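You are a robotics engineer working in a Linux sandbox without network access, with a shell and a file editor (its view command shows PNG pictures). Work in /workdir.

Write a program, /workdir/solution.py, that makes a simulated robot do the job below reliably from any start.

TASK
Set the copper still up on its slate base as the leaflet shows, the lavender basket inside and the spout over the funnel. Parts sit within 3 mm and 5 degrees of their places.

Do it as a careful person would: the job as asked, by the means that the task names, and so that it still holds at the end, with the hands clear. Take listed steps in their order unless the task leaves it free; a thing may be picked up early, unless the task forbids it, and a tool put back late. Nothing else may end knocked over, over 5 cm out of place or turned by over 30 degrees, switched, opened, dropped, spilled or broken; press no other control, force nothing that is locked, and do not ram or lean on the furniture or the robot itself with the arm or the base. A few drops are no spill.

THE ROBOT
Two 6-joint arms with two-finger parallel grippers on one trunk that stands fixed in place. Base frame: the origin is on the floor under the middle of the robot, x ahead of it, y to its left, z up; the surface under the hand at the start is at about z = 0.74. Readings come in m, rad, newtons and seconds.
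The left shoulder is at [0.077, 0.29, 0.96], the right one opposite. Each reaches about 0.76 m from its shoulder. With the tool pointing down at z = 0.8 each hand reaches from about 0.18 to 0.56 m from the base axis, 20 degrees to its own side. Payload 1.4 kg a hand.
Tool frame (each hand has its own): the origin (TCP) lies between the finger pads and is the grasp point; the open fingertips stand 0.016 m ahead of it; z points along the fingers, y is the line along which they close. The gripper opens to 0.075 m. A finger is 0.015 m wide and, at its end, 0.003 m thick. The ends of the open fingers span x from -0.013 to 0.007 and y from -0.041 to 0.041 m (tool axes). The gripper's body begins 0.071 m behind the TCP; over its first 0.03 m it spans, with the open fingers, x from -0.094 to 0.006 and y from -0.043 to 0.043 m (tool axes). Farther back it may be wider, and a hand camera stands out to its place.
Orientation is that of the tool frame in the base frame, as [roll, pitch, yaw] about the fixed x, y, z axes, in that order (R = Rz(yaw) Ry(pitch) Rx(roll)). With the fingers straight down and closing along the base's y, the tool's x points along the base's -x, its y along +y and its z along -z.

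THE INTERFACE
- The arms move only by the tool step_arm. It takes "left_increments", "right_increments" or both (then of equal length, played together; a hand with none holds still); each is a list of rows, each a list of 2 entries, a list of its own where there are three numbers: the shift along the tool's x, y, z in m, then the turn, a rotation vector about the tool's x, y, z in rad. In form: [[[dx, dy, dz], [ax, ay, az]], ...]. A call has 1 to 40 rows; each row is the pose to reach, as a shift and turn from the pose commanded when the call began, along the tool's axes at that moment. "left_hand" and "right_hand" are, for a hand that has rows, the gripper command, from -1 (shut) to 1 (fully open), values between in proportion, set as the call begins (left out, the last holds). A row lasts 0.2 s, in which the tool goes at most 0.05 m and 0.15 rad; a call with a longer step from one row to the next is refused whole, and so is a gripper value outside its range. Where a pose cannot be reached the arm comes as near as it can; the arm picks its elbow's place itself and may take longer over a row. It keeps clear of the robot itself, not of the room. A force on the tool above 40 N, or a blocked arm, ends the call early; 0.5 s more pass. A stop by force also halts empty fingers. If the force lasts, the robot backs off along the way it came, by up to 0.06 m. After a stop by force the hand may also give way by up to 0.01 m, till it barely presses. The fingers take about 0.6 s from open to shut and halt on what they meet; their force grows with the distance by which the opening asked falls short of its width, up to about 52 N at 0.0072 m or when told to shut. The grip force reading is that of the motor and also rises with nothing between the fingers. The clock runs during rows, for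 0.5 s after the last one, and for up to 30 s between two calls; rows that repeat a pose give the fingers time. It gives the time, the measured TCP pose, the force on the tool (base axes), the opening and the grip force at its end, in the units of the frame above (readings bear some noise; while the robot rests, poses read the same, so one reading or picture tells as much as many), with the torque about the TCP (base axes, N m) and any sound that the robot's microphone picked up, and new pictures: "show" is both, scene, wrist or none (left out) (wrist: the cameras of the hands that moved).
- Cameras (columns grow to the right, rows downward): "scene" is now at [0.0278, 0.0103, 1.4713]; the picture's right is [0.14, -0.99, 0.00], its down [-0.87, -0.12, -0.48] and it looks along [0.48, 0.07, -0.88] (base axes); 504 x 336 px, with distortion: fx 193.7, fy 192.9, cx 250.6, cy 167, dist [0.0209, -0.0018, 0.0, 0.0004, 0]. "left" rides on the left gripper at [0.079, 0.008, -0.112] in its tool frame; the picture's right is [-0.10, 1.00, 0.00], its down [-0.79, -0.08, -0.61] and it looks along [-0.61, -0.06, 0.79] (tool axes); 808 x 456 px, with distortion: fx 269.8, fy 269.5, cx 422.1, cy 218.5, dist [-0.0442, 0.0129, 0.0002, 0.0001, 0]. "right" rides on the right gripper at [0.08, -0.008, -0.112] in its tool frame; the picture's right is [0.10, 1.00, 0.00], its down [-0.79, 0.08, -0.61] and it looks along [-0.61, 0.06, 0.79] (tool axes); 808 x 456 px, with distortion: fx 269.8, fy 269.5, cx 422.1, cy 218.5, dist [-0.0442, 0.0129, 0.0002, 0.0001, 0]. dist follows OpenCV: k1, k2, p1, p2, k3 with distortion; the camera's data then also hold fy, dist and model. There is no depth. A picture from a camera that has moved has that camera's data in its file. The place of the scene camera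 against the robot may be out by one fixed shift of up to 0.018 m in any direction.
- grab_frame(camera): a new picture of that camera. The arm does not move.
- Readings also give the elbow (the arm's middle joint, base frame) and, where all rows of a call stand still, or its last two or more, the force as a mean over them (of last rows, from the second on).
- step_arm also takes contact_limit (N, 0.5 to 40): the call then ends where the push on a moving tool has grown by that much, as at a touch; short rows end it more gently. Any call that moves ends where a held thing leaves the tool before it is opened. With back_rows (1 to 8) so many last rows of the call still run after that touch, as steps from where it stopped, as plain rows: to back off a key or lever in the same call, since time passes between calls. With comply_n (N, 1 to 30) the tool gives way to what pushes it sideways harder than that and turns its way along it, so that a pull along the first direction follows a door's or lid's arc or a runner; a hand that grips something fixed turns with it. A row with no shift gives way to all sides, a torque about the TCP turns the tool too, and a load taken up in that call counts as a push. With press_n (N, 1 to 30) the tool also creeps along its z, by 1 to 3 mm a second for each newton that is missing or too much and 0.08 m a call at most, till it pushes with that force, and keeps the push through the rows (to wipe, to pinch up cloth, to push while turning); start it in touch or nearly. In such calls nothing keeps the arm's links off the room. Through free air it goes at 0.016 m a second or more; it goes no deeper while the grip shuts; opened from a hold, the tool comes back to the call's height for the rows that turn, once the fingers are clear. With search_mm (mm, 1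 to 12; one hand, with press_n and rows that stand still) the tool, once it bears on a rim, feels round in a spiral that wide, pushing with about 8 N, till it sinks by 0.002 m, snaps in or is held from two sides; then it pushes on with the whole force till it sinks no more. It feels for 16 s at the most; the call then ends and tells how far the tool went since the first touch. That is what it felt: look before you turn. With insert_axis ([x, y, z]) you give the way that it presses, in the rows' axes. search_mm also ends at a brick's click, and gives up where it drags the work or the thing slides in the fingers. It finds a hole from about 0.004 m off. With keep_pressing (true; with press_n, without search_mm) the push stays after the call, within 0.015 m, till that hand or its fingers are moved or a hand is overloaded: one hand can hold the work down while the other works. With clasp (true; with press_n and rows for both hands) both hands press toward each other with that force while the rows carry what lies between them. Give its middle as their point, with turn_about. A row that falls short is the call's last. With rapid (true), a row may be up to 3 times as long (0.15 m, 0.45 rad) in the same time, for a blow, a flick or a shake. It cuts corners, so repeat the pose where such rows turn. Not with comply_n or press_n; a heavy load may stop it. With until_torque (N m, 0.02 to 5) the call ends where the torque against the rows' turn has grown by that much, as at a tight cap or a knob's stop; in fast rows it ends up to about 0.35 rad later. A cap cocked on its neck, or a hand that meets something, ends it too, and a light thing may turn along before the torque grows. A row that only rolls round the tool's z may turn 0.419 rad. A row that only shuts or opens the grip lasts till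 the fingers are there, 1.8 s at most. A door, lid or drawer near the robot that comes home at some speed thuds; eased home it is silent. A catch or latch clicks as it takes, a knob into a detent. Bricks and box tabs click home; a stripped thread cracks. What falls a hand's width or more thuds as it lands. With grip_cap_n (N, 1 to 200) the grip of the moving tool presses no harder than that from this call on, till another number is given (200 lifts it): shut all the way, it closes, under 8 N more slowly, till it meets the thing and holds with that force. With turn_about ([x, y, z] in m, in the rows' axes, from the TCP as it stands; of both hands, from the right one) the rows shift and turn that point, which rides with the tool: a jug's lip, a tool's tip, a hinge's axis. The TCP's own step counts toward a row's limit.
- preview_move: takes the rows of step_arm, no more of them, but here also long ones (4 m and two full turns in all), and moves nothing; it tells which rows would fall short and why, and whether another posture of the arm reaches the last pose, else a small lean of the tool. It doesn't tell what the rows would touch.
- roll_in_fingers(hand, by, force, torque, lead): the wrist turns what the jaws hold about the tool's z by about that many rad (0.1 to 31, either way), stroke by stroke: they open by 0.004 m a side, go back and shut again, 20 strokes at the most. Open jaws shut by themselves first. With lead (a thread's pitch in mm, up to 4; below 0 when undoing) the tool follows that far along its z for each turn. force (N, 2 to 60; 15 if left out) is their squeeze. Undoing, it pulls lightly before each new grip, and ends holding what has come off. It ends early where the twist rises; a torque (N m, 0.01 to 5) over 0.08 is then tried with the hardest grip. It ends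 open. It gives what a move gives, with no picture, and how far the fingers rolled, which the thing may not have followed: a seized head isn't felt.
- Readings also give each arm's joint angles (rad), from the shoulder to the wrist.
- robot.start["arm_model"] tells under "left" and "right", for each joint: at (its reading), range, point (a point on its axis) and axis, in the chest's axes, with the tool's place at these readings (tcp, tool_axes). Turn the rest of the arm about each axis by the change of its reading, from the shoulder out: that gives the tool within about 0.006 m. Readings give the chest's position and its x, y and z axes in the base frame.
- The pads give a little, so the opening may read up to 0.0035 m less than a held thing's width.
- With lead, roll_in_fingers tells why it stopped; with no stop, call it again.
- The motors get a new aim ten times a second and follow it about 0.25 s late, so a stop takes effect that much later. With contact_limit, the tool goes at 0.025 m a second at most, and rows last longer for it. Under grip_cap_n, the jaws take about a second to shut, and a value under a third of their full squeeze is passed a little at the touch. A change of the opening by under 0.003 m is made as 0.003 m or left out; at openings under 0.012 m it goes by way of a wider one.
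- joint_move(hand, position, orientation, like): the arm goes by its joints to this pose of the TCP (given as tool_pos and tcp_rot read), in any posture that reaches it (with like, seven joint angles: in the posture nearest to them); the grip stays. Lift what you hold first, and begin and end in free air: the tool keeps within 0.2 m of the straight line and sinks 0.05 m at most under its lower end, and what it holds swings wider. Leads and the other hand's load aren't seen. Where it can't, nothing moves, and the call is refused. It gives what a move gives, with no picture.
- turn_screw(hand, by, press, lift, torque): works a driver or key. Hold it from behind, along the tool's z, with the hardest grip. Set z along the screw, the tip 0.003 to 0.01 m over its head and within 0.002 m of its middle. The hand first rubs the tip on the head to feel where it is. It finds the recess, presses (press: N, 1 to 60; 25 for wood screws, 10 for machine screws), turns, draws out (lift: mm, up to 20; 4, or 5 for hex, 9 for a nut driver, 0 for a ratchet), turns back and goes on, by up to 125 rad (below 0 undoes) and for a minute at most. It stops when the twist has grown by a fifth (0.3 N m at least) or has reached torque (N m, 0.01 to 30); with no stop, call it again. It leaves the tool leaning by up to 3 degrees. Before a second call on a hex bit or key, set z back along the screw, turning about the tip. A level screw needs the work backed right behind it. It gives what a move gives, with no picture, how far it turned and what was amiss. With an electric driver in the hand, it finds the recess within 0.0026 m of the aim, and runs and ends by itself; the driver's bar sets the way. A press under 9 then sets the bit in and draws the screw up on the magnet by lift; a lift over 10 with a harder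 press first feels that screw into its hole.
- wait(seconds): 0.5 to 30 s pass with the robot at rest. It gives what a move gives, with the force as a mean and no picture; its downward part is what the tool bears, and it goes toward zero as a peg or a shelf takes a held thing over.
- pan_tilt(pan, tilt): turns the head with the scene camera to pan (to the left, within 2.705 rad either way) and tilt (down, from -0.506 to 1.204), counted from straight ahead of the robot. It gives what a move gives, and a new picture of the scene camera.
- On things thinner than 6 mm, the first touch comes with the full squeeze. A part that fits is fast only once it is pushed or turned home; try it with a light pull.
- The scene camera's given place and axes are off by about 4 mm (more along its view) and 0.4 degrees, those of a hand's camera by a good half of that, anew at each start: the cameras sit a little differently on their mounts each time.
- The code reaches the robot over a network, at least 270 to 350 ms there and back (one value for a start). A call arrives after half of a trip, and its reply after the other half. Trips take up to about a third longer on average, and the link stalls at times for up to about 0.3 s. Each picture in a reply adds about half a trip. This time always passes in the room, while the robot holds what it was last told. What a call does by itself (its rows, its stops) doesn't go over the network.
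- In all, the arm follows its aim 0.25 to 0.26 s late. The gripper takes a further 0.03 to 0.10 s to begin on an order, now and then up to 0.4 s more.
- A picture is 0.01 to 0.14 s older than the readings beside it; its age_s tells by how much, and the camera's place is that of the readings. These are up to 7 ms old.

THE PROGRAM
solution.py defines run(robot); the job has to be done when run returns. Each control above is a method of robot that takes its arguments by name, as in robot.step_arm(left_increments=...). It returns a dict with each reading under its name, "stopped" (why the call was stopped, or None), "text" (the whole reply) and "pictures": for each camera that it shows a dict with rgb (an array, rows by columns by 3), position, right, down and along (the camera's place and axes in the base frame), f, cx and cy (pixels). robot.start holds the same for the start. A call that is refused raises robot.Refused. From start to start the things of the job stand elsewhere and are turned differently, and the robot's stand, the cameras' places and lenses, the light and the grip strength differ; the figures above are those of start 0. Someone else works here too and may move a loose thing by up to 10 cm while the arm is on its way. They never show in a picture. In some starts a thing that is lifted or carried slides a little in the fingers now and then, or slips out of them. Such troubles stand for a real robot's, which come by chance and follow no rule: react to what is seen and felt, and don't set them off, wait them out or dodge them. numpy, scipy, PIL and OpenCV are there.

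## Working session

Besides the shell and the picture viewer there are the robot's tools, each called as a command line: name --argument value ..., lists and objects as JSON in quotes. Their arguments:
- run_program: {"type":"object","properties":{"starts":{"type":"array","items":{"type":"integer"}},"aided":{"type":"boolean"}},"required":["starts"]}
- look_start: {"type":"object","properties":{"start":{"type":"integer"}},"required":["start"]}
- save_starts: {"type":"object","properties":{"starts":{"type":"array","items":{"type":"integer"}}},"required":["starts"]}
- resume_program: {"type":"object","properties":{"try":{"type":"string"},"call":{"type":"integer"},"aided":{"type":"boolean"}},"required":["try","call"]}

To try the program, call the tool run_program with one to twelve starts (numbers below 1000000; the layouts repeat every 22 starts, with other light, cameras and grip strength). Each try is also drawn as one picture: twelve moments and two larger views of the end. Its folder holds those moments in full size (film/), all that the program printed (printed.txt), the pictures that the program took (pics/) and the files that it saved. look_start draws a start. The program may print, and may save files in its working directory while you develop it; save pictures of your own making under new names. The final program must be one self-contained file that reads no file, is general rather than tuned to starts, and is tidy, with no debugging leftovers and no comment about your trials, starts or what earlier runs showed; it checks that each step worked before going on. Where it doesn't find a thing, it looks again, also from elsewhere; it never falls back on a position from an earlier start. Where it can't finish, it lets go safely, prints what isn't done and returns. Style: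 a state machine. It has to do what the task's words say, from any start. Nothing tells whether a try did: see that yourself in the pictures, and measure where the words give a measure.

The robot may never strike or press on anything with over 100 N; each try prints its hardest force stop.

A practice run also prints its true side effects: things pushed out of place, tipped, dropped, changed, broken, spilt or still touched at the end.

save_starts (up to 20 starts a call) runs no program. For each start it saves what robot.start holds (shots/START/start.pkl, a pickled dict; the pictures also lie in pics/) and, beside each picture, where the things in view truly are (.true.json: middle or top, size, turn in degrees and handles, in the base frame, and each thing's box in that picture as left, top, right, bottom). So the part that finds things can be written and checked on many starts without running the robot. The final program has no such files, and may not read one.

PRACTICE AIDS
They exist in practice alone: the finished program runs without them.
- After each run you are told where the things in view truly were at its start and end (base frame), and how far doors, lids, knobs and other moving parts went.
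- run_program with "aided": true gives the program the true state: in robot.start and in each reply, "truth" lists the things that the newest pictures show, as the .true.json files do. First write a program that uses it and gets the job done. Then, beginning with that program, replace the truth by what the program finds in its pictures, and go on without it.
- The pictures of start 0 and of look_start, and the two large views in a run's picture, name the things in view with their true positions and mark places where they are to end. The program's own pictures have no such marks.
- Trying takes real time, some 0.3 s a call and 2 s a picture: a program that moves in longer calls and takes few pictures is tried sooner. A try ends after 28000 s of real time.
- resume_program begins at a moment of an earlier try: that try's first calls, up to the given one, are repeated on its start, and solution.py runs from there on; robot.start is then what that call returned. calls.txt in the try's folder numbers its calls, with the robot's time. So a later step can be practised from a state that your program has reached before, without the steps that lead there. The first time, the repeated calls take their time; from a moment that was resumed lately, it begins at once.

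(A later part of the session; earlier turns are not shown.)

View /workdir/tmp/a.png

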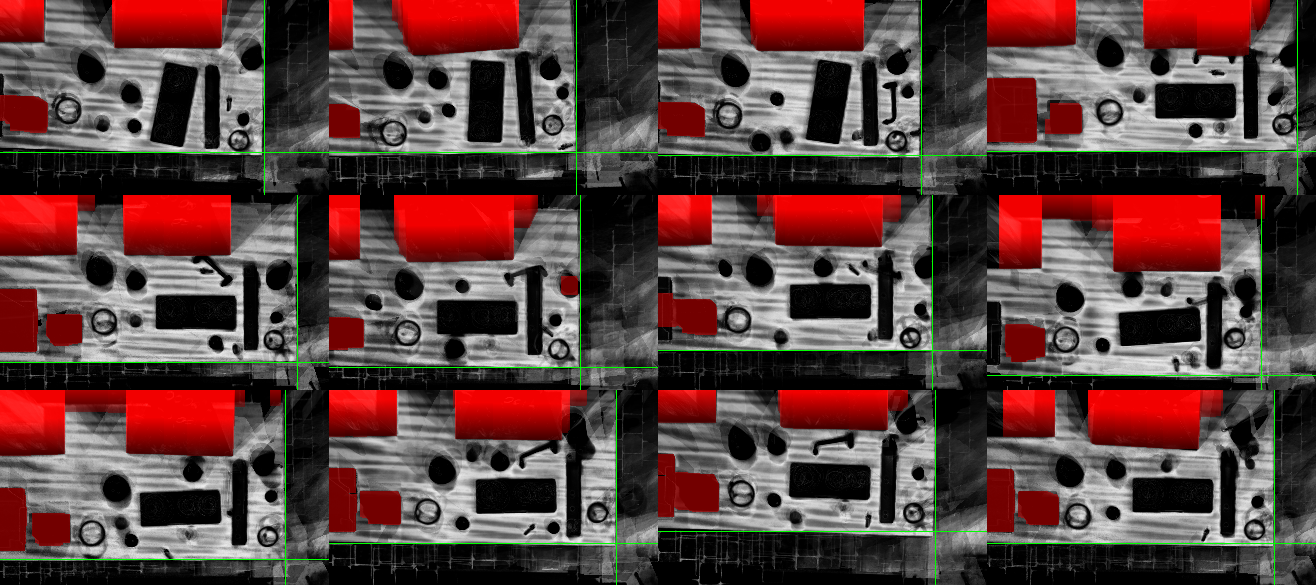

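```bash
cd /workdir && ls && wc -l src/*.py && cat src/00_head.py src/10_kinematics.py
```

```text
build.py
dev
pics
py
runs
shots
solution.py
src
start0
tmp
   88 src/00_head.py
  100 src/10_kinematics.py
  143 src/20_mesh.py
   69 src/30_shapes.py
  362 src/40_vision.py
  287 src/50_find.py
 1049 total
"""Sets up the copper still on its slate base, in the order of the leaflet.

The hand cameras fit known outlines of the parts; the same fit calibrates the soft arms.
A state machine then takes each part through look, plan, pick, carry, seat and check.
"""
import functools
import itertools

import cv2
import numpy as np
from scipy import ndimage
from scipy.spatial import cKDTree
from scipy.spatial.transform import Rotation

MM = 0.001
DEG = np.pi / 180
TABLE_Z = 0.74
HANDS = ("left", "right")
X, Y, Z = np.eye(3)


# ---------------------------------------------------------------- poses

def turn(vector):
    return cv2.Rodrigues(np.asarray(vector, float))[0]


def turn_vector(R):
    return Rotation.from_matrix(R).as_rotvec()


def rot(axis, angle):
    """Turns about the x, y or z axis (0, 1, 2), one for each angle."""
    i, j = (axis + 1) % 3, (axis + 2) % 3
    R = np.zeros(np.shape(angle) + (3, 3))
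    R[..., axis, axis] = 1
    R[..., i, i] = R[..., j, j] = np.cos(angle)
    R[..., j, i] = np.sin(angle)
    R[..., i, j] = -R[..., j, i]
    return R


rot_x, rot_y, rot_z = (functools.partial(rot, axis) for axis in range(3))


def pose(R=np.eye(3), p=(0, 0, 0)):
    M = np.zeros(np.broadcast_shapes(R.shape[:-2], np.shape(p)[:-1]) + (4, 4))
    M[..., :3, :3], M[..., :3, 3], M[..., 3, 3] = R, p, 1
    return M


def shift(x=0.0, y=0.0, z=0.0):
    return pose(p=(x, y, z))


def inverse(M):
    back = np.swapaxes(M[..., :3, :3], -1, -2)
    return pose(back, -(back @ M[..., :3, 3:])[..., 0])


def apply(M, points):
    """Points carried by one pose, or one set of points (k, 3) carried by each of many poses."""
    if M.ndim > 2:
        return points @ np.swapaxes(M[..., :3, :3], -1, -2) + M[..., None, :3, 3]
    return np.asarray(points) @ M[:3, :3].T + M[:3, 3]


def unit(v):
    return v / (np.linalg.norm(v, axis=-1, keepdims=True) + 1e-12)


def angle_between(a, b):
    return np.arccos(np.clip(unit(a) @ unit(b), -1, 1))


def wrap(a):
    return (a + np.pi) % (2 * np.pi) - np.pi


def heading(v):
    return np.arctan2(v[1], v[0])


def pointing_down(yaw=0.0, pitch=0.0, roll=0.0):
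    """Tool axes with the fingers down, then leant by pitch towards the bearing yaw."""
    return rot_z(yaw) @ rot_y(np.pi - pitch) @ rot_z(roll)


# ---------------------------------------------------------------- the arms

SHOULDER = {"left": np.array([0.06, 0.3, 0.96]), "right": np.array([0.06, -0.3, 0.96])}
UPPER_ARM, FOREARM, WRIST = 0.264, np.array([-0.06, 0, 0.245]), 0.074
HAND = np.array([0.044, 0, 0.1663])
JOINT_AXIS = (2, 1, 1, 1, 0, 2)
JOINT_LOW = np.array([-2.58, -1.536, 0.035, -1.536, -1.536, -2.059])
JOINT_HIGH = np.array([2.58, 2.059, 3.054, 1.536, 1.536, 2.059])
LINK_MASS = ((1, 1.2, (0, 0, 0.13)), (2, 0.9, (-0.05, 0, 0.12)), (3, 0.45, (0, 0, 0.06)),
             (4, 0.35, (0, 0, 0)), (5, 0.7, (0.005, 0, 0.07)))
MOUNT = {"left": pose(turn(np.array([-28.44, -31.36, 91.77]) * DEG), (0.0796, 0.0078, -0.1119)),
         "right": pose(turn(np.array([-30.56, -27.73, 81.10]) * DEG), (0.0796, -0.0078, -0.1123))}


def link_frames(hand, q):
    """For joint angles (..., 6): the frame after each joint, then the tool's."""
    frames = [np.eye(4)]
    for k, origin in enumerate((SHOULDER[hand], (0.02, 0, 0), (0, 0, UPPER_ARM), FOREARM, (0, 0, WRIST), (0, 0, 0))):
        frames.append(frames[-1] @ pose(rot(JOINT_AXIS[k], q[..., k]), origin))
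    return frames[1:] + [frames[-1] @ shift(*HAND)]


def forward(hand, q):
    return link_frames(hand, q)[-1]


def solve_joints(hand, M, offsets=0.0):
    """Joint angles for tool poses (..., 4, 4) and how far they stay from every limit (rad)."""
    R = M[..., :3, :3]
    wrist = M[..., :3, 3] - R @ HAND - SHOULDER[hand]
    yaw = np.arctan2(wrist[..., 1], wrist[..., 0])
    c, s = np.cos(yaw)[..., None], np.sin(yaw)[..., None]
    ahead, aside = c * R[..., 0, :] + s * R[..., 1, :], c * R[..., 1, :] - s * R[..., 0, :]
    pitch = np.arctan2(ahead[..., 2], R[..., 2, 2]) % (2 * np.pi)
    x = np.hypot(wrist[..., 0], wrist[..., 1]) - 0.02 - WRIST * np.sin(pitch)
    z = wrist[..., 2] - WRIST * np.cos(pitch)
    length = np.linalg.norm(FOREARM)
    cos_elbow = (x * x + z * z - UPPER_ARM ** 2 - length ** 2) / (2 * UPPER_ARM * length)
    elbow = np.arccos(np.clip(cos_elbow, -1, 1))
    q1 = np.arctan2(x, z) - np.arctan2(length * np.sin(elbow), UPPER_ARM + length * np.cos(elbow))
    q2 = elbow - np.arctan2(FOREARM[0], FOREARM[2])
    q = np.stack([yaw, q1, q2, pitch - q1 - q2, np.arcsin(np.clip(-aside[..., 2], -1, 1)),
                  np.arctan2(aside[..., 0], aside[..., 1])], -1)
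    margin = np.minimum(q - offsets - JOINT_LOW, JOINT_HIGH - q + offsets).min(-1)
    return q, np.minimum(margin, np.where(cos_elbow < 1, elbow - 0.25, 0.75 - cos_elbow))


def joint_twists(frames):
    """Columns: the motion (shift at the origin, turn) that each joint gives to the hand."""
    axes = np.array([F[:3, k] for F, k in zip(frames, JOINT_AXIS)])
    points = np.array([F[:3, 3] for F in frames[:6]])
    return np.hstack([np.cross(points, axes), axes]).T


def gravity_torques(frames):
    twists, torque = joint_twists(frames), np.zeros(6)
    for link, mass, centre in LINK_MASS:
        weight = -9.81 * mass * Z
        torque[:link + 1] += (np.r_[weight, np.cross(apply(frames[link], centre), weight)] @ twists)[:link + 1]
    return torque


class Calibration:
    """How an arm truly stands against its readings.

    The values are joint offsets (6), sag per torque (4), the camera's seat (6) and the shoulder's seat (6).
    """

    USUAL = np.r_[np.array([0, 0.45, -0.65, 0.5, 0, 0, 0.04, 0.025, 0.48, 1.29]) * DEG, [0] * 8, -1.5 * MM, 0, -0.7 * DEG, 0]
    SPREAD = np.r_[np.array([1.0, 0.5, 0.7, 2.7, 1.8, 3.7, 0.03, 0.04, 0.17, 0.25]) * DEG,
                   np.array([1.6, 1.6, 4.5]) * MM, [0.22 * DEG] * 3, [1.5 * MM] * 3, [0.05 * DEG] * 3]
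    TRUNK_SPREAD = np.array([0, 0, 1.5 * MM, 0.35 * DEG, 0.45 * DEG, 0])
    PLAY = np.array([0.08, 0.05, 0.06, 0.1, 0.1, 0.12]) * DEG
    CHEST = np.array([0, 0, 0.96])

    def __init__(self, hand):
        self.hand = hand
        self.values = self.USUAL.copy()

    def error(self, q):
        return self.values[:6] + np.r_[0, self.values[6:10], 0] * gravity_torques(link_frames(self.hand, q))

    def seat(self):
        return pose(turn(self.values[19:22]), self.CHEST + self.values[16:19]) @ shift(*-self.CHEST)

    def mount(self):
        return MOUNT[self.hand] @ pose(turn(self.values[13:16]), self.values[10:13])

    def frames(self, q, play=0.0):
        """The true link frames at the joint readings q."""
        return self.seat() @ np.array(link_frames(self.hand, q + self.error(q) + play))

    def solve(self, M):
        """The true joint angles for true tool poses, and the margin of their readings to the limits."""
        return solve_joints(self.hand, inverse(self.seat()) @ M, self.values[:6])

    def joints_for(self, M):
        """The joint readings at which the tool truly has the pose M."""
        q = self.solve(M)[0]
        return q - self.error(q - self.error(q))
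```

```bash
cd /workdir && cat src/20_mesh.py src/30_shapes.py
```

```text
# ---------------------------------------------------------------- meshes

def lathe(*profile, sides=48, at=np.eye(4)):
    """A turned solid. Rows are r, z in mm, anticlockwise, and the stuff from there on."""
    rz = np.array([row[:2] for row in profile], float) * MM
    a = np.arange(sides) * 2 * np.pi / sides
    grid = np.stack([rz[:, :1] * np.cos(a), rz[:, :1] * np.sin(a), rz[:, 1:] + 0 * a], -1)
    stuffs = []
    for row in profile[:-1]:
        stuffs.append(row[2] if len(row) > 2 else stuffs[-1])
    return apply(at, grid), stuffs


def loft(rings, stuff, at=np.eye(4)):
    """A solid through rings of points (mm), closed at both ends."""
    rings = np.array(rings, float) * MM
    ends = [np.broadcast_to(ring.mean(0), (1,) + ring.shape) for ring in (rings[0], rings[-1])]
    return apply(at, np.concatenate([ends[0], rings, ends[1]])), [stuff] * (len(rings) + 1)


def box(low, high, stuff, at=np.eye(4)):
    corners = ((low[0], low[1]), (high[0], low[1]), (high[0], high[1]), (low[0], high[1]))
    return loft([[(x, y, z) for x, y in corners] for z in (low[2], high[2])], stuff, at)


def bent_tube(start, corner, end, bend, radius, stuff, sides=20):
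    """A tube in the x-z plane with one rounded corner; all in mm."""
    start, corner, end = (np.array([x, 0, z], float) for x, z in (start, corner, end))
    a, b = corner + bend * unit(start - corner), corner + bend * unit(end - corner)
    t = np.linspace(0, 1, 5)[:, None]
    path = np.vstack([start, (1 - t) ** 2 * a + 2 * t * (1 - t) * corner + t * t * b, end])
    step = unit(np.diff(path, axis=0))
    across = np.cross(Y, unit(np.vstack([step[:1], step[:-1] + step[1:], step[-1:]])))
    angle = np.arange(sides)[:, None] * 2 * np.pi / sides
    return loft(path[:, None] + radius * (across[:, None] * np.cos(angle) + Y * np.sin(angle)), stuff)


class Mesh:
    """Quads and their edges: gives the outline seen from a point, and what a ray meets."""

    def __init__(self, *pieces):
        quads, edges, faces, stuffs = [], [], [], []
        for grid, bands in pieces:
            rows, sides = grid.shape[:2]
            beside = np.roll(grid, -1, 1)
            ids = len(stuffs) + np.arange((rows - 1) * sides).reshape(rows - 1, sides)
            quads.append(np.stack([grid[:-1], beside[:-1], beside[1:], grid[1:]], 2))
            stuffs += [stuff for stuff in bands for _ in range(sides)]
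            edges += [np.stack([grid[1:-1], beside[1:-1]], 2), np.stack([grid[:-1], grid[1:]], 2)]
            faces += [np.stack([ids[:-1], ids[1:]], -1), np.stack([np.roll(ids, 1, 1), ids], -1)]
            if np.allclose(grid[0], grid[-1]):
                edges.append(np.stack([grid[0], beside[0]], 1))
                faces.append(np.stack([ids[-1], ids[0]], -1))
        self.quads = np.concatenate([a.reshape(-1, 4, 3) for a in quads])
        self.edges = np.concatenate([a.reshape(-1, 2, 3) for a in edges])
        self.faces = np.concatenate([a.reshape(-1, 2) for a in faces])
        self.stuff = np.array(stuffs)
        cross = np.cross(self.quads[:, 2] - self.quads[:, 0], self.quads[:, 3] - self.quads[:, 1])
        self.area, self.normal = np.linalg.norm(cross, axis=1) / 2, unit(cross * 1e6)
        self.middle = self.quads.mean(1)
        a, b = self.faces.T
        self.crease = ((self.normal[a] * self.normal[b]).sum(1) < 0.6) | (self.stuff[a] != self.stuff[b])
        self.crease &= (self.stuff[a] != "inside") | (self.stuff[b] != "inside")
        self.corners = np.unique(self.quads.reshape(-1, 3).round(5), axis=0)
        self.centre = (self.corners.min(0) + self.corners.max(0)) / 2
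        self.radius = np.linalg.norm(self.corners - self.centre, axis=1).max()
        self.mass_centre = self.area @ self.middle / self.area.sum()
        self.field = None

    def surface(self, spacing):
        """Points all over the faces, about so far apart."""
        sides = np.linalg.norm(self.quads - np.roll(self.quads, -1, 1), axis=2)
        counts = np.ceil(np.maximum(sides[:, :2], sides[:, 2:]) / spacing).astype(int) + 1
        points = []
        for m, n in np.unique(counts, axis=0):
            a, b, c, d = self.quads[(counts == (m, n)).all(1)].transpose(1, 0, 2)
            u, v = np.linspace(0, 1, m)[:, None, None, None], np.linspace(0, 1, n)[:, None, None]
            points.append(((a + u * (b - a)) * (1 - v) + (d + u * (c - d)) * v).reshape(-1, 3))
        points = np.concatenate(points)
        return points[np.unique(np.round(points / spacing), axis=0, return_index=True)[1]]

    def distance(self, points):
        """How far points of the mesh's frame are from its faces."""
        if self.field is None:
            self.cell = max(1.2 * MM, self.radius / 55)
            self.low = self.corners.min(0) - 18 * self.cell
            free = np.ones(np.ceil((self.corners.max(0) - self.low) / self.cell).astype(int) + 19, bool)
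            free[tuple(np.round((self.surface(0.7 * self.cell) - self.low) / self.cell).astype(int).T)] = False
            self.field = np.float32(ndimage.distance_transform_edt(free) * self.cell)
        at = (points - self.low) / self.cell
        within = np.clip(at, 0, np.array(self.field.shape) - 1)
        near = self.field[tuple(np.moveaxis((within + 0.5).astype(int), -1, 0))]
        return np.sqrt(near ** 2 + (((at - within) * self.cell) ** 2).sum(-1))

    def tops(self, M, xy):
        """Seen from above at the pose M: the height at each place (nan beside the mesh), and the stuff there."""
        eye, points = M[:3, 3] + 20 * Z, np.column_stack([xy, np.full(len(xy), M[2, 3])])
        share, face = self.cast(apply(inverse(M), eye), apply(inverse(M), points))
        return np.where(np.isfinite(share), eye[2] - 20 * share, np.nan), self.stuff[face]

    def cast(self, eye, points):
        """For rays from eye through points: share of the way at which a face is met, and that face."""
        share, face = np.full(len(points), np.inf), np.zeros(len(points), int)
        way, to_centre = points - eye, self.centre - eye
        near = np.flatnonzero(to_centre @ to_centre - (unit(way) @ to_centre) ** 2 < self.radius ** 2)
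        if not len(near):
            return share, face
        height = ((self.middle - eye) * self.normal).sum(1)
        front = np.flatnonzero(height < 0)
        quads = self.quads[front] - eye
        sides = np.cross(quads, np.roll(quads, -1, 1)).astype(np.float32)
        rays = way[near].astype(np.float32)
        within = rays @ sides[:, 0].T <= 0
        for k in (1, 2, 3):
            within &= rays @ sides[:, k].T <= 0
        i, j = np.nonzero(within)
        i, j = near[i], front[j]
        t = height[j] / np.minimum((way[i] * self.normal[j]).sum(1), -1e-12)
        order = np.argsort(-t)
        share[i[order]], face[i[order]] = t[order], j[order]
        return share, face

    def outline(self, eye, spacing):
        """Visible points on rims and creases, a given angle apart: points, outward normals,
        whether each is a rim, and the face that it bounds."""
        a, b = (((eye - self.middle) * self.normal).sum(1) > 0)[self.faces.T]
        chosen = np.flatnonzero((a != b) | (a & self.crease))
        ends = self.edges[chosen]
        ray = ends.mean(1) - eye
        distance = np.linalg.norm(ray, axis=1)
        normal = np.cross(ends[:, 1] - ends[:, 0], ray) / distance[:, None] ** 2
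        span = np.linalg.norm(normal, axis=1)
        run = np.cumsum(span)
        at = np.arange(spacing / 2, run[-1], spacing)
        k = np.searchsorted(run, at)
        points = ends[k, 1] + ((run[k] - at) / span[k])[:, None] * (ends[k, 0] - ends[k, 1])
        edge, normal = chosen[k], unit(normal[k])
        face = np.where(a[edge], self.faces[edge, 0], self.faces[edge, 1])
        normal *= np.where(((points - self.middle[face]) * normal).sum(1) < 0, -1, 1)[:, None]
        seen = self.cast(eye, points + 0.2 * MM * normal)[0] > 1 - 1.2 * MM / distance[k]
        return points[seen], normal[seen], (a != b)[edge[seen]], face[seen]


# ---------------------------------------------------------------- shapes (mm)

FINGER_SECTIONS = (
    (-60, (6.1, 1.1), (8.8, 21.7), (-88.3, 25.7), -79.8), (-50, (5.6, 1.4), (9, 20.1), (-72.8, 23.7), -61.1),
    (-40, (5.4, 1.6), (8.7, 16.5), (-56.3, 18.8), -44.5), (-30, (5.4, 1.3), (8.7, 12.3), (-43.7, 14.9), -36.5),
    (-20, (5.6, 0.8), (8.5, 8.3), (-34.7, 10.5), -30.2), (-10, (5.8, 0.3), (8, 5.6), (-26.1, 6.9), -24.2),
    (0, (6.1, 0.1), (7.9, 4.1), (-17.3, 5.1), -17.7), (8, (6.1, -0.1), (7.7, 2.8), (-9.6, 3.7), -10.9),
    (14.8, (5.8, -0.1), (6.8, 2.1), (-3.4, 2.5), -4.5))
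FINGERS = {side: Mesh(loft([[(x, side * y, z) for x, y in (a, b, c, (d, 0))][::side]
                            for z, a, b, c, d in FINGER_SECTIONS], "iron")) for side in (1, -1)}
PALM = Mesh(box((-94, -44, -100), (10, 44, -60), "iron"))


def fingers_at(gap):
    return [(mesh, shift(y=side * gap / 2)) for side, mesh in FINGERS.items()]


def stand(radius, height):
    inner = radius - 4.1
    legs = [box((inner + 0.8, -8, 12), (radius - 0.7, 8, height - 12.5), "iron", pose(rot_z(k * 90 * DEG)))
            for k in range(4)]
    return Mesh(lathe((inner, 0, "iron"), (radius, 0), (radius, 12.5), (inner, 12.5), (inner, 0)),
                lathe((inner, height - 13, "iron"), (radius, height - 13), (radius, height), (inner + 1.1, height),
                      (inner, height - 1.5), (inner, height - 13)), *legs)


def ring(x, inner, outer):
    return lathe((inner, 16, "brass"), (outer, 16), (outer - 1.3, 25), (inner + 1, 25), (inner, 16), at=shift(x * MM))


def drilled(x):
    return lathe((0, 19, "hole"), (7, 19), (7, 20.1), (0, 20.1), sides=16, at=shift(x * MM))


WIDE_RING, MIDDLE_RING, SMALL_RING = -92.6, 47.5, 119.8
PEG = ((0, -13, "brass"), (3, -13), (5, -9), (5, 0), (10.3, 0), (10.3, 5))
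HOLES = (2.5, 62.5, 132.5)
MESHES = {
    "base": Mesh(box((-157.3, -64.8, 0), (157.3, 64.8, 16), "slate"),
                 ring(WIDE_RING, 27.1, 44.3), ring(MIDDLE_RING, 25.9, 34.3), ring(SMALL_RING, 24, 28.5)),
    "burner": Mesh(lathe((0, 0, "brass"), (24, 0), (24.9, 1.3), (24.9, 21.5), (20.5, 27.4), (7, 30.1), (7, 38),
                         (3.1, 38, "white"), (3.1, 44), (0, 44))),
    "wide stand": stand(50.2, 60),
    "boiler": Mesh(lathe((0, 0, "copper"), (44, 0), (44, 7.5), (50.9, 7.5), (53.7, 15.6), (55, 29.4), (52.3, 43),
                         (44.5, 54.5), (34.6, 60), (34.6, 62), (28.8, 62), (28.8, 77), (25.6, 77, "inside"),
                         (25.6, 20), (0, 20))),
    "basket": Mesh(lathe((0, 0, "steel"), (22.5, 0), (23.7, 2), (23.7, 33.7), (28, 33.7), (28, 35.8),
                         (23.4, 35.8, "lavender"), (3.9, 40, "brass"), (3.9, 44.7), (6.9, 44.7), (6.9, 56.5),
                         (5, 59), (0, 59))),
    "dome": Mesh(lathe((0, 40, "inside"), (31, 30), (31, 0, "copper"), (34, 0), (34, 16.7), (39.5, 23), (41.9, 32.6),
                       (39.2, 42.6), (27.9, 53), (11.5, 63.3), (11.5, 83), (8.6, 83, "inside"), (6.7, 77), (6.7, 60),
                       (0, 60))),
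    "flask": Mesh(lathe((0, 0, "glass"), (22, 0), (22, 8.6, "navy"), (22, 25.4, "glass"), (22, 30.7), (11.5, 43.2),
                        (11.5, 55), (7.9, 55, "inside"), (7.9, 35), (0, 35))),
    "funnel": Mesh(lathe((3.7, 0, "white"), (5, 0), (6, 13), (20.1, 25.2), (20.1, 30.8, "navy"), (20.3, 34),
                         (18.3, 34, "white"), (18.3, 25.2), (3.7, 14.9, "inside"), (3.7, 0))),
    "tall stand": stand(40.2, 90),
    "pot": Mesh(lathe((0, 0, "copper"), (34, 0), (34, 7.5), (41, 7.5), (41, 65.8), (37.8, 65.8, "inside"),
                      (37.8, 15), (0, 15)),
                lathe((0, 50, "brass"), (11.5, 50), (11.5, 90), (8.6, 90, "inside"), (6.7, 84), (6.7, 70), (0, 70)),
                bent_tube((40, 23.5), (72.3, 18.5), (72.3, 6), 5, 3, "brass", 12)),
    "pipe": Mesh(lathe(*PEG, (9.4, 5), (9.4, 40), (6.3, 40, "inside"), (4.7, 36), (4.7, 20), (0, 20), sides=32),
                 bent_tube((7, 25), (140, 5.9), (140, -23), 13, 6, "copper"),
                 lathe(*PEG, (0, 5), sides=32, at=shift(140 * MM, 0, -25 * MM))),
    "thermometer": Mesh(lathe((0, 0, "steel"), (1.5, 0), (3.4, 4), (3.4, 14, "cork"), (9.2, 14), (9.2, 26),
                              (5.9, 26, "white"), (5.9, 59), (3.8, 62), (0, 62), sides=24)),
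    "block": Mesh(box((-162.5, -24, 0), (162.5, 24, 20), "oak"), box((-157.5, -20, 20), (-117.5, 20, 45), "oak"),
                  *map(drilled, HOLES)),
}
```

```bash
cd /workdir && cat src/40_vision.py
```

```text
# ---------------------------------------------------------------- pictures and the fit of outlines

BEARINGS = 8


def camera_pose(picture):
    u, _, v = np.linalg.svd(np.column_stack([picture["right"], picture["down"], picture["along"]]))
    return pose(u @ v, picture["position"])


def tool_pose(reply, hand):
    R = Rotation.from_euler("xyz", reply[hand + "_tcp_rot"]).as_matrix()
    return pose(R, reply[hand + "_tool_pos"])


def sample(image, uv, method=cv2.INTER_LINEAR):
    """The image's values at pixel places (..., 2)."""
    flat = np.asarray(uv, np.float32).reshape(-1, 2)
    padded = np.vstack([flat, np.zeros((-len(flat) % 1024 + 1024, 2), np.float32)]).reshape(-1, 1024, 2)
    values = cv2.remap(image, padded, None, method, borderMode=cv2.BORDER_REPLICATE)
    return values.reshape((-1,) + image.shape[2:])[:len(flat)].reshape(uv.shape[:-1] + image.shape[2:])


class View:
    """One picture of a hand camera, with the arm's state when it was taken."""

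    def __init__(self, calibration, picture, gap):
        self.calibration, self.hand, self.gap = calibration, calibration.hand, gap
        self.rgb = picture["rgb"]
        self.focal = np.array([picture["f"], picture.get("fy", picture["f"])])
        self.middle = np.array([picture["cx"], picture["cy"]])
        self.distortion = picture.get("dist", np.zeros(5))
        self.q = solve_joints(self.hand, camera_pose(picture) @ inverse(MOUNT[self.hand]))[0]
        self.play = np.zeros(6)
        r, g, b = self.rgb.astype(np.float32).transpose(2, 0, 1)
        self.planes = np.dstack([(r + g + b) / 3, 1.2 * (r - g), 1.2 * (g - b)])
        self.update()
        self.clear = self.clear_of_gripper()
        self.distances = self.edge_distances()
        self.tones = self.tones_against_table()

    def update(self):
        self.frames = self.calibration.frames(self.q, self.play)
        self.tool = self.frames[-1]
        self.camera = self.tool @ self.calibration.mount()
        self.eye = self.camera[:3, 3]

    def project(self, points):
        """Pixel places of points of the room, and whether they fall into the picture."""
        local = (points - self.eye) @ self.camera[:3, :3]
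        xy = np.clip(local[..., :2] / np.maximum(local[..., 2:], 1e-3), -2.2, 2.2)
        k1, k2, p1, p2, k3 = self.distortion
        x, y = xy[..., 0], xy[..., 1]
        r2 = x * x + y * y
        radial = 1 + r2 * (k1 + r2 * (k2 + r2 * k3))
        u = (x * radial + 2 * p1 * x * y + p2 * (r2 + 2 * x * x)) * self.focal[0] + self.middle[0]
        v = (y * radial + p1 * (r2 + 2 * y * y) + 2 * p2 * x * y) * self.focal[1] + self.middle[1]
        rows, columns = self.rgb.shape[:2]
        inside = (local[..., 2] > 0.02) & (u > 3) & (u < columns - 4) & (v > 3) & (v < rows - 4)
        return np.stack([u, v], -1), inside

    def clear_of_gripper(self):
        """A mask of the pixels that the hand's own body and fingers leave free."""
        mask = np.ones(self.rgb.shape[:2], np.uint8)
        for mesh, M in [(PALM, np.eye(4))] + fingers_at(self.gap):
            for quad in self.project(apply(self.tool @ M, mesh.quads))[0]:
                cv2.fillConvexPoly(mask, quad.round().astype(np.int32), 0)
        return cv2.erode(mask, np.ones((7, 7), np.uint8))

    def tones_against_table(self):
        """Brightness, redness and blueness as logarithms, with the table top's own at zero."""
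        r, g, b = np.log(cv2.GaussianBlur(self.rgb, (0, 0), 0.6).astype(np.float32) + 8).transpose(2, 0, 1)
        tones = np.dstack([(r + g + b) / 3, r - g, b - g])
        spots = np.mgrid[0.18:0.62:0.008, -0.25:0.55:0.008, TABLE_Z:1].reshape(3, -1).T
        uv, seen = self.sees(spots)
        table = sample(tones, uv[seen]) if seen.sum() > 100 else tones[self.clear > 0][::50]
        low, high = np.percentile(table[:, 0], (45, 90))
        return tones - np.median(table[(table[:, 0] >= low) & (table[:, 0] <= high)], 0)

    def edge_distances(self):
        """One picture below the other for each bearing: quarter pixels to the nearest edge of that bearing."""
        smooth = cv2.GaussianBlur(self.planes, (0, 0), 0.8)
        du, dv = (cv2.Sobel(smooth, cv2.CV_32F, k, 1 - k) / 8 for k in (1, 0))
        uu, vv, uv = (du * du).sum(2), (dv * dv).sum(2), (du * dv).sum(2)
        bearing = np.arctan2(2 * uv, uu - vv) / 2
        strength = 1000 * np.sqrt(uu + vv) / (smooth[..., 0] + 30)
        edges = cv2.Canny(*((strength * f(bearing)).astype(np.int16) for f in (np.cos, np.sin)), 30, 55, L2gradient=True)
        edges = (edges > 0) & (self.clear > 0)
        steps = bearing / np.pi * BEARINGS
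        others = [~edges | (np.abs((steps - k + BEARINGS / 2) % BEARINGS - BEARINGS / 2) > 0.9) for k in range(BEARINGS)]
        distances = [cv2.distanceTransform(mask.astype(np.uint8), cv2.DIST_L2, 3) for mask in others]
        return np.minimum(4 * np.vstack(distances), 255).astype(np.uint8)

    def distance_to_edge(self, uv, normal):
        rows = self.rgb.shape[0]
        bearing = np.round(np.arctan2(normal[:, 1], normal[:, 0]) / np.pi * BEARINGS) % BEARINGS
        places = np.stack([uv[..., 0], np.clip(uv[..., 1], 0, rows - 1) + np.float32(rows * bearing)], -1)
        return sample(self.distances, places, cv2.INTER_NEAREST) / np.float32(4)

    def sees(self, points):
        uv, inside = self.project(points)
        return uv, inside & (sample(self.clear, uv, cv2.INTER_NEAREST) > 0)

    def edges_across(self, uv, normal, reach):
        """The strongest edges on short lines across an outline: their offsets (px) and contrasts."""
        steps = np.arange(-reach - 1, reach + 1.25, 0.5)
        tangent = normal[:, ::-1] * (1, -1)
        lines = uv[:, None] + steps[:, None] * normal[:, None]
        profile = sum(sample(self.planes, lines + k * tangent[:, None], cv2.INTER_CUBIC) for k in (-1, 0, 1)) / 3
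        slope = np.linalg.norm(profile[:, 3:] - profile[:, :-3], axis=2)
        a, b, c = slope[:, :-2], slope[:, 1:-1], slope[:, 2:]
        peak = (b > a) & (b >= c)
        offset = steps[1:-4] + 0.75 + peak * 0.25 * (a - c) / np.minimum(a - 2 * b + c, -1e-6)
        contrast = peak * b / ((profile[:, 4:-1, 0] + profile[:, 1:-4, 0]) / 2 + 30)
        best = np.argsort(-contrast, axis=1)[:, :4]
        return np.take_along_axis(offset, best, 1), np.take_along_axis(contrast, best, 1)


class Outline:
    """What a view should show of a mesh at a pose."""

    def __init__(self, view, mesh, M, others=(), spacing=3.0, masked=True):
        points, normal, rim, face = mesh.outline(apply(inverse(M), view.eye), spacing / view.focal[0])
        points, normal = apply(M, points), normal @ M[:3, :3].T
        self.whole = len(points)
        uv, seen = view.sees(points) if masked else view.project(points)
        for other, at in others:
            back = inverse(at)
            ahead = points[seen] + 2 * MM * unit(view.eye - points[seen])
            seen[seen] = other.cast(apply(back, view.eye), apply(back, ahead))[0] > 1
        self.points, self.uv, self.rim, self.stuff = points[seen], uv[seen], rim[seen], mesh.stuff[face[seen]]
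        normal = normal[seen]
        along = unit(np.cross(self.points - view.eye, normal))
        self.normal = unit(view.project(self.points + 1e-4 * along)[0] - self.uv)[:, ::-1] * (1, -1)
        gain = ((view.project(self.points + 1e-4 * normal)[0] - self.uv) * self.normal).sum(1) / 1e-4
        self.normal *= np.sign(gain)[:, None]
        pull = normal * np.abs(gain)[:, None]
        self.wrench = np.hstack([pull, np.cross(self.points, pull)])

    def __len__(self):
        return len(self.uv)

    def only(self, chosen):
        for field in ("points", "uv", "rim", "stuff", "normal", "wrench"):
            setattr(self, field, getattr(self, field)[chosen])
        return self

    def flow(self, view):
        """How the pixels move with each part of a twist."""
        ways = [np.broadcast_to(axis, self.points.shape) for axis in (X, Y, Z)]
        ways += [np.cross(axis, self.points) for axis in (X, Y, Z)]
        return np.stack([(view.project(self.points + 1e-4 * way)[0] - self.uv) / 1e-4 for way in ways], -1)

    def match(self, view, reach):
        """For each point, the offset of the likeliest edge and a weight for it."""
        offset, contrast = view.edges_across(self.uv, self.normal, reach)
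        merit = np.clip(contrast - 0.04, 0, 0.25) ** 1.5 * np.exp(-0.5 * (2.5 * offset / reach) ** 2)
        best = merit.argmax(1)[:, None]
        offset, merit = np.take_along_axis(offset, best, 1)[:, 0], np.take_along_axis(merit, best, 1)[:, 0]
        return offset, merit / (merit + 0.008) / (1 + (3 * offset / reach) ** 2) * np.where(self.rim, 1, 0.6)


def finger_outlines(view):
    fingers = [(mesh, view.tool @ M) for mesh, M in fingers_at(view.gap)]
    outlines = [Outline(view, *finger, [other], masked=False) for finger, other in zip(fingers, fingers[::-1])]
    return [o.only(o.rim & (apply(inverse(view.tool), o.points)[:, 2] > -44 * MM)) for o in outlines]


def twists_about(point, R=np.eye(3)):
    """Columns: shifts along, and turns about, the axes R set at a point."""
    return np.block([[R, np.cross(point, R.T).T], [np.zeros((3, 3)), R]])


class Thing:
    """A thing's pose is in the room's frame, or in the tool frame of the hand that holds it."""

    def __init__(self, name, mesh, slot):
        self.name, self.mesh, self.slot = name, mesh, slice(slot, slot + 6)
        self.pose, self.holder = None, None

    def centre(self):
        return apply(self.pose, self.mesh.centre)


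class World:
    """All that is estimated, with one covariance: both arms' calibrations and the things' poses."""

    EDGE_NOISE = 0.5
    FREE_POINTS = 30

    def __init__(self):
        size = len(Calibration.SPREAD)
        self.arms = {hand: Calibration(hand) for hand in HANDS}
        self.arm_slot = {hand: slice(k * size, (k + 1) * size) for k, hand in enumerate(HANDS)}
        self.things = {name: Thing(name, mesh, 2 * size + 6 * k) for k, (name, mesh) in enumerate(MESHES.items())}
        self.first_covariance = np.diag(np.r_[Calibration.SPREAD, Calibration.SPREAD, np.ones(6 * len(MESHES))] ** 2)
        seats = np.r_[16:22, size + 16:size + 22]
        self.first_covariance[np.ix_(seats, seats)] += np.tile(np.diag(Calibration.TRUNK_SPREAD ** 2), (2, 2))
        self.covariance = self.first_covariance.copy()
        self.tools = {}

    def put(self, name, M, spread, holder=None, about=(0, 0, 0)):
        """Sets a thing's pose afresh. The spread is of shifts, and of turns about a point of its mesh."""
        thing = self.things[name]
        thing.pose, thing.holder = M.copy(), holder
        self.covariance[thing.slot, :] = self.covariance[:, thing.slot] = 0
        ways = twists_about(M[:3, :3] @ about) * spread
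        self.covariance[thing.slot, thing.slot] = ways @ ways.T

    def loosen(self, name, spread):
        slot = self.things[name].slot
        self.covariance[slot, slot] += np.diag(np.square(spread))

    def in_room(self, thing, view=None):
        if thing.holder is None:
            return thing.pose
        return (view.tool if view is not None and view.hand == thing.holder else self.tools[thing.holder]) @ thing.pose

    def outline(self, view, name, M=None, spacing=3.0):
        thing = self.things[name]
        others = [(t.mesh, self.in_room(t, view)) for t in self.things.values()
                  if t is not thing and t.pose is not None]
        return Outline(view, thing.mesh, self.in_room(thing, view) if M is None else M, others, spacing)

    def snapshot(self):
        return ({hand: arm.values.copy() for hand, arm in self.arms.items()}, self.covariance.copy(),
                {name: (None if t.pose is None else t.pose.copy(), t.holder) for name, t in self.things.items()})

    def restore(self, snapshot, views=(), plays=None):
        values, covariance, poses = snapshot
        self.covariance = covariance.copy()
        for hand in HANDS:
            self.arms[hand].values = values[hand].copy()
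        for name, (M, holder) in poses.items():
            self.things[name].pose, self.things[name].holder = None if M is None else M.copy(), holder
        for k, view in enumerate(views):
            view.play[:] = plays[k] if plays else 0
            view.update()

    def motions(self, view, play_slot, size):
        """How the tool and the camera of a view move with each unknown."""
        slot, twists = self.arm_slot[view.hand].start, joint_twists(view.frames)
        tool = np.zeros((6, size))
        tool[:, slot:slot + 6] = tool[:, play_slot] = twists
        tool[:, slot + 6:slot + 10] = (twists * gravity_torques(view.frames))[:, 1:5]
        tool[:, slot + 16:slot + 22] = twists_about(Calibration.CHEST)
        camera = tool.copy()
        camera[:, slot + 10:slot + 16] = twists_about(view.eye, view.camera[:3, :3])
        return tool, camera

    def search(self, views, names):
        """A coarse step for all estimates: tries many within their spread and keeps the best on the edges."""
        count = len(self.covariance)
        root, seen = np.linalg.cholesky(self.covariance), []
        for view in views:
            view.update()
            tool, camera = self.motions(view, slice(count, count + 6), count + 6)
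            for outline, motion in filter(None, (self.relative_motion(view, n, tool, camera, 3) for n in names)):
                if len(outline) >= 8:
                    seen.append((view, outline, motion[:, :count] @ root))
        if not seen:
            return np.zeros(count)
        total = sum(len(outline) for _, outline, _ in seen)
        seen = [(view, outline.only(slice(None, None, total // 400 + 1)), motion) for view, outline, motion in seen]
        flows = [outline.flow(view) @ motion for view, outline, motion in seen]
        stacked = np.concatenate(flows).reshape(-1, count)
        power, ways = np.linalg.eigh(stacked.T @ stacked / (len(stacked) / 2))
        ways, pixels = ways[:, power > 0.3], np.sqrt(power[power > 0.3])
        if not len(pixels):
            return np.zeros(count)
        flows = [np.float32(flow @ ways).reshape(-1, len(pixels)).T for flow in flows]
        random = np.random.default_rng(0)
        tries = random.normal(0, 1.3, (int(np.clip(20 * np.prod(np.maximum(pixels / 2, 1)), 300, 4000)), len(pixels)))
        blur = max(2.0, pixels.max() / 3)
        while True:
            score = -0.004 * (tries ** 2).sum(1)
            for (view, outline, _), flow in zip(seen, flows):
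                uv = np.float32(outline.uv) + (np.float32(tries) @ flow).reshape(len(tries), -1, 2)
                near = 1 / (1 + (view.distance_to_edge(uv, outline.normal) / blur) ** 2)
                score += near @ np.where(outline.rim, 1, 0.6) / (len(stacked) / 2)
            best = tries[np.argsort(-score)[:max(5, len(tries) // 40)]]
            if blur < 1.2:
                return root @ ways @ best[0]
            blur *= 0.75
            tries = np.vstack([best, np.repeat(best, 24, 0)])
            tries[len(best):] += random.normal(0, 1, tries[len(best):].shape) * np.minimum(0.7, 0.8 * blur / pixels)

    def fit(self, views, names, reaches=(4, 3, 2, 1.5), fingers=False, keep=True, search=False, afresh=False):
        """Moves all estimates so that the named things' outlines lie on edges in the views."""
        count = len(self.covariance)
        size = count + 6 * len(views)
        prior = np.zeros((size, size))
        prior[:count, :count] = np.linalg.inv(self.covariance)
        prior[count:, count:] = np.diag(np.tile(Calibration.PLAY ** -2, len(views)))
        moved = np.r_[np.zeros(count), np.concatenate([view.play for view in views])]
        if afresh:
            for hand, arm in self.arms.items():
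                moved[self.arm_slot[hand]] = arm.values - arm.USUAL
        if search:
            step = np.r_[self.search(views, names), np.zeros(size - count)]
            moved += step
            self.advance(step, views)
        for reach in reaches:
            normal, pull = prior.copy(), -prior @ moved
            for k, view in enumerate(views):
                view.update()
                tool, camera = self.motions(view, slice(count + 6 * k, count + 6 * k + 6), size)
                seen = [self.relative_motion(view, name, tool, camera, reach) for name in names]
                if fingers:
                    seen += [(outline, tool - camera) for outline in finger_outlines(view)]
                for outline, motion in filter(None, seen):
                    if len(outline) < 8:
                        continue
                    offset, weight = outline.match(view, reach)
                    weight *= min(1, self.FREE_POINTS / (weight.sum() + 1e-9)) / max(self.EDGE_NOISE, reach / 6) ** 2
                    weighted = outline.wrench.T * weight
                    normal += motion.T @ (weighted @ outline.wrench) @ motion
                    pull += motion.T @ (weighted @ offset)
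            step = np.linalg.solve(normal, pull)
            moved += step
            self.advance(step, views)
        if keep:
            self.covariance = np.linalg.inv(normal)[:count, :count]

    def relative_motion(self, view, name, tool, camera, reach):
        """A thing's outline in a view, and how it moves against the camera with each unknown."""
        thing = self.things[name]
        if thing.pose is None or thing.holder not in (None, view.hand):
            return None
        M = self.in_room(thing, view)
        if not view.project(apply(M, thing.mesh.corners[::7]))[1].any():
            return None
        if thing.holder is None:
            motion = -camera
            motion[:, thing.slot] = twists_about(M[:3, 3])
        else:
            motion = tool - camera
            motion[:, thing.slot] = twists_about(M[:3, 3], view.tool[:3, :3])
        return self.outline(view, name, M, max(2.5, reach)), motion

    def advance(self, step, views):
        for hand in HANDS:
            self.arms[hand].values += step[self.arm_slot[hand]]
        for thing in self.things.values():
            if thing.pose is not None:
                thing.pose = pose(turn(step[thing.slot][3:]) @ thing.pose[:3, :3], thing.pose[:3, 3] + step[thing.slot][:3])
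        for view, change in zip(views, step[len(self.covariance):].reshape(-1, 6)):
            view.play += change
            view.update()

    def support(self, views, name, M=None):
        """The share of a thing's visible rim that lies on an edge, and how many rim points are visible."""
        good = total = 0
        for view in views:
            outline = self.outline(view, name, M)
            if len(outline):
                offset, contrast = view.edges_across(outline.uv, outline.normal, 2)
                good += (((np.abs(offset) < 1.0) & (contrast > 0.07)).any(1) & outline.rim).sum()
                total += outline.rim.sum()
        return good / max(total, 1), total
```

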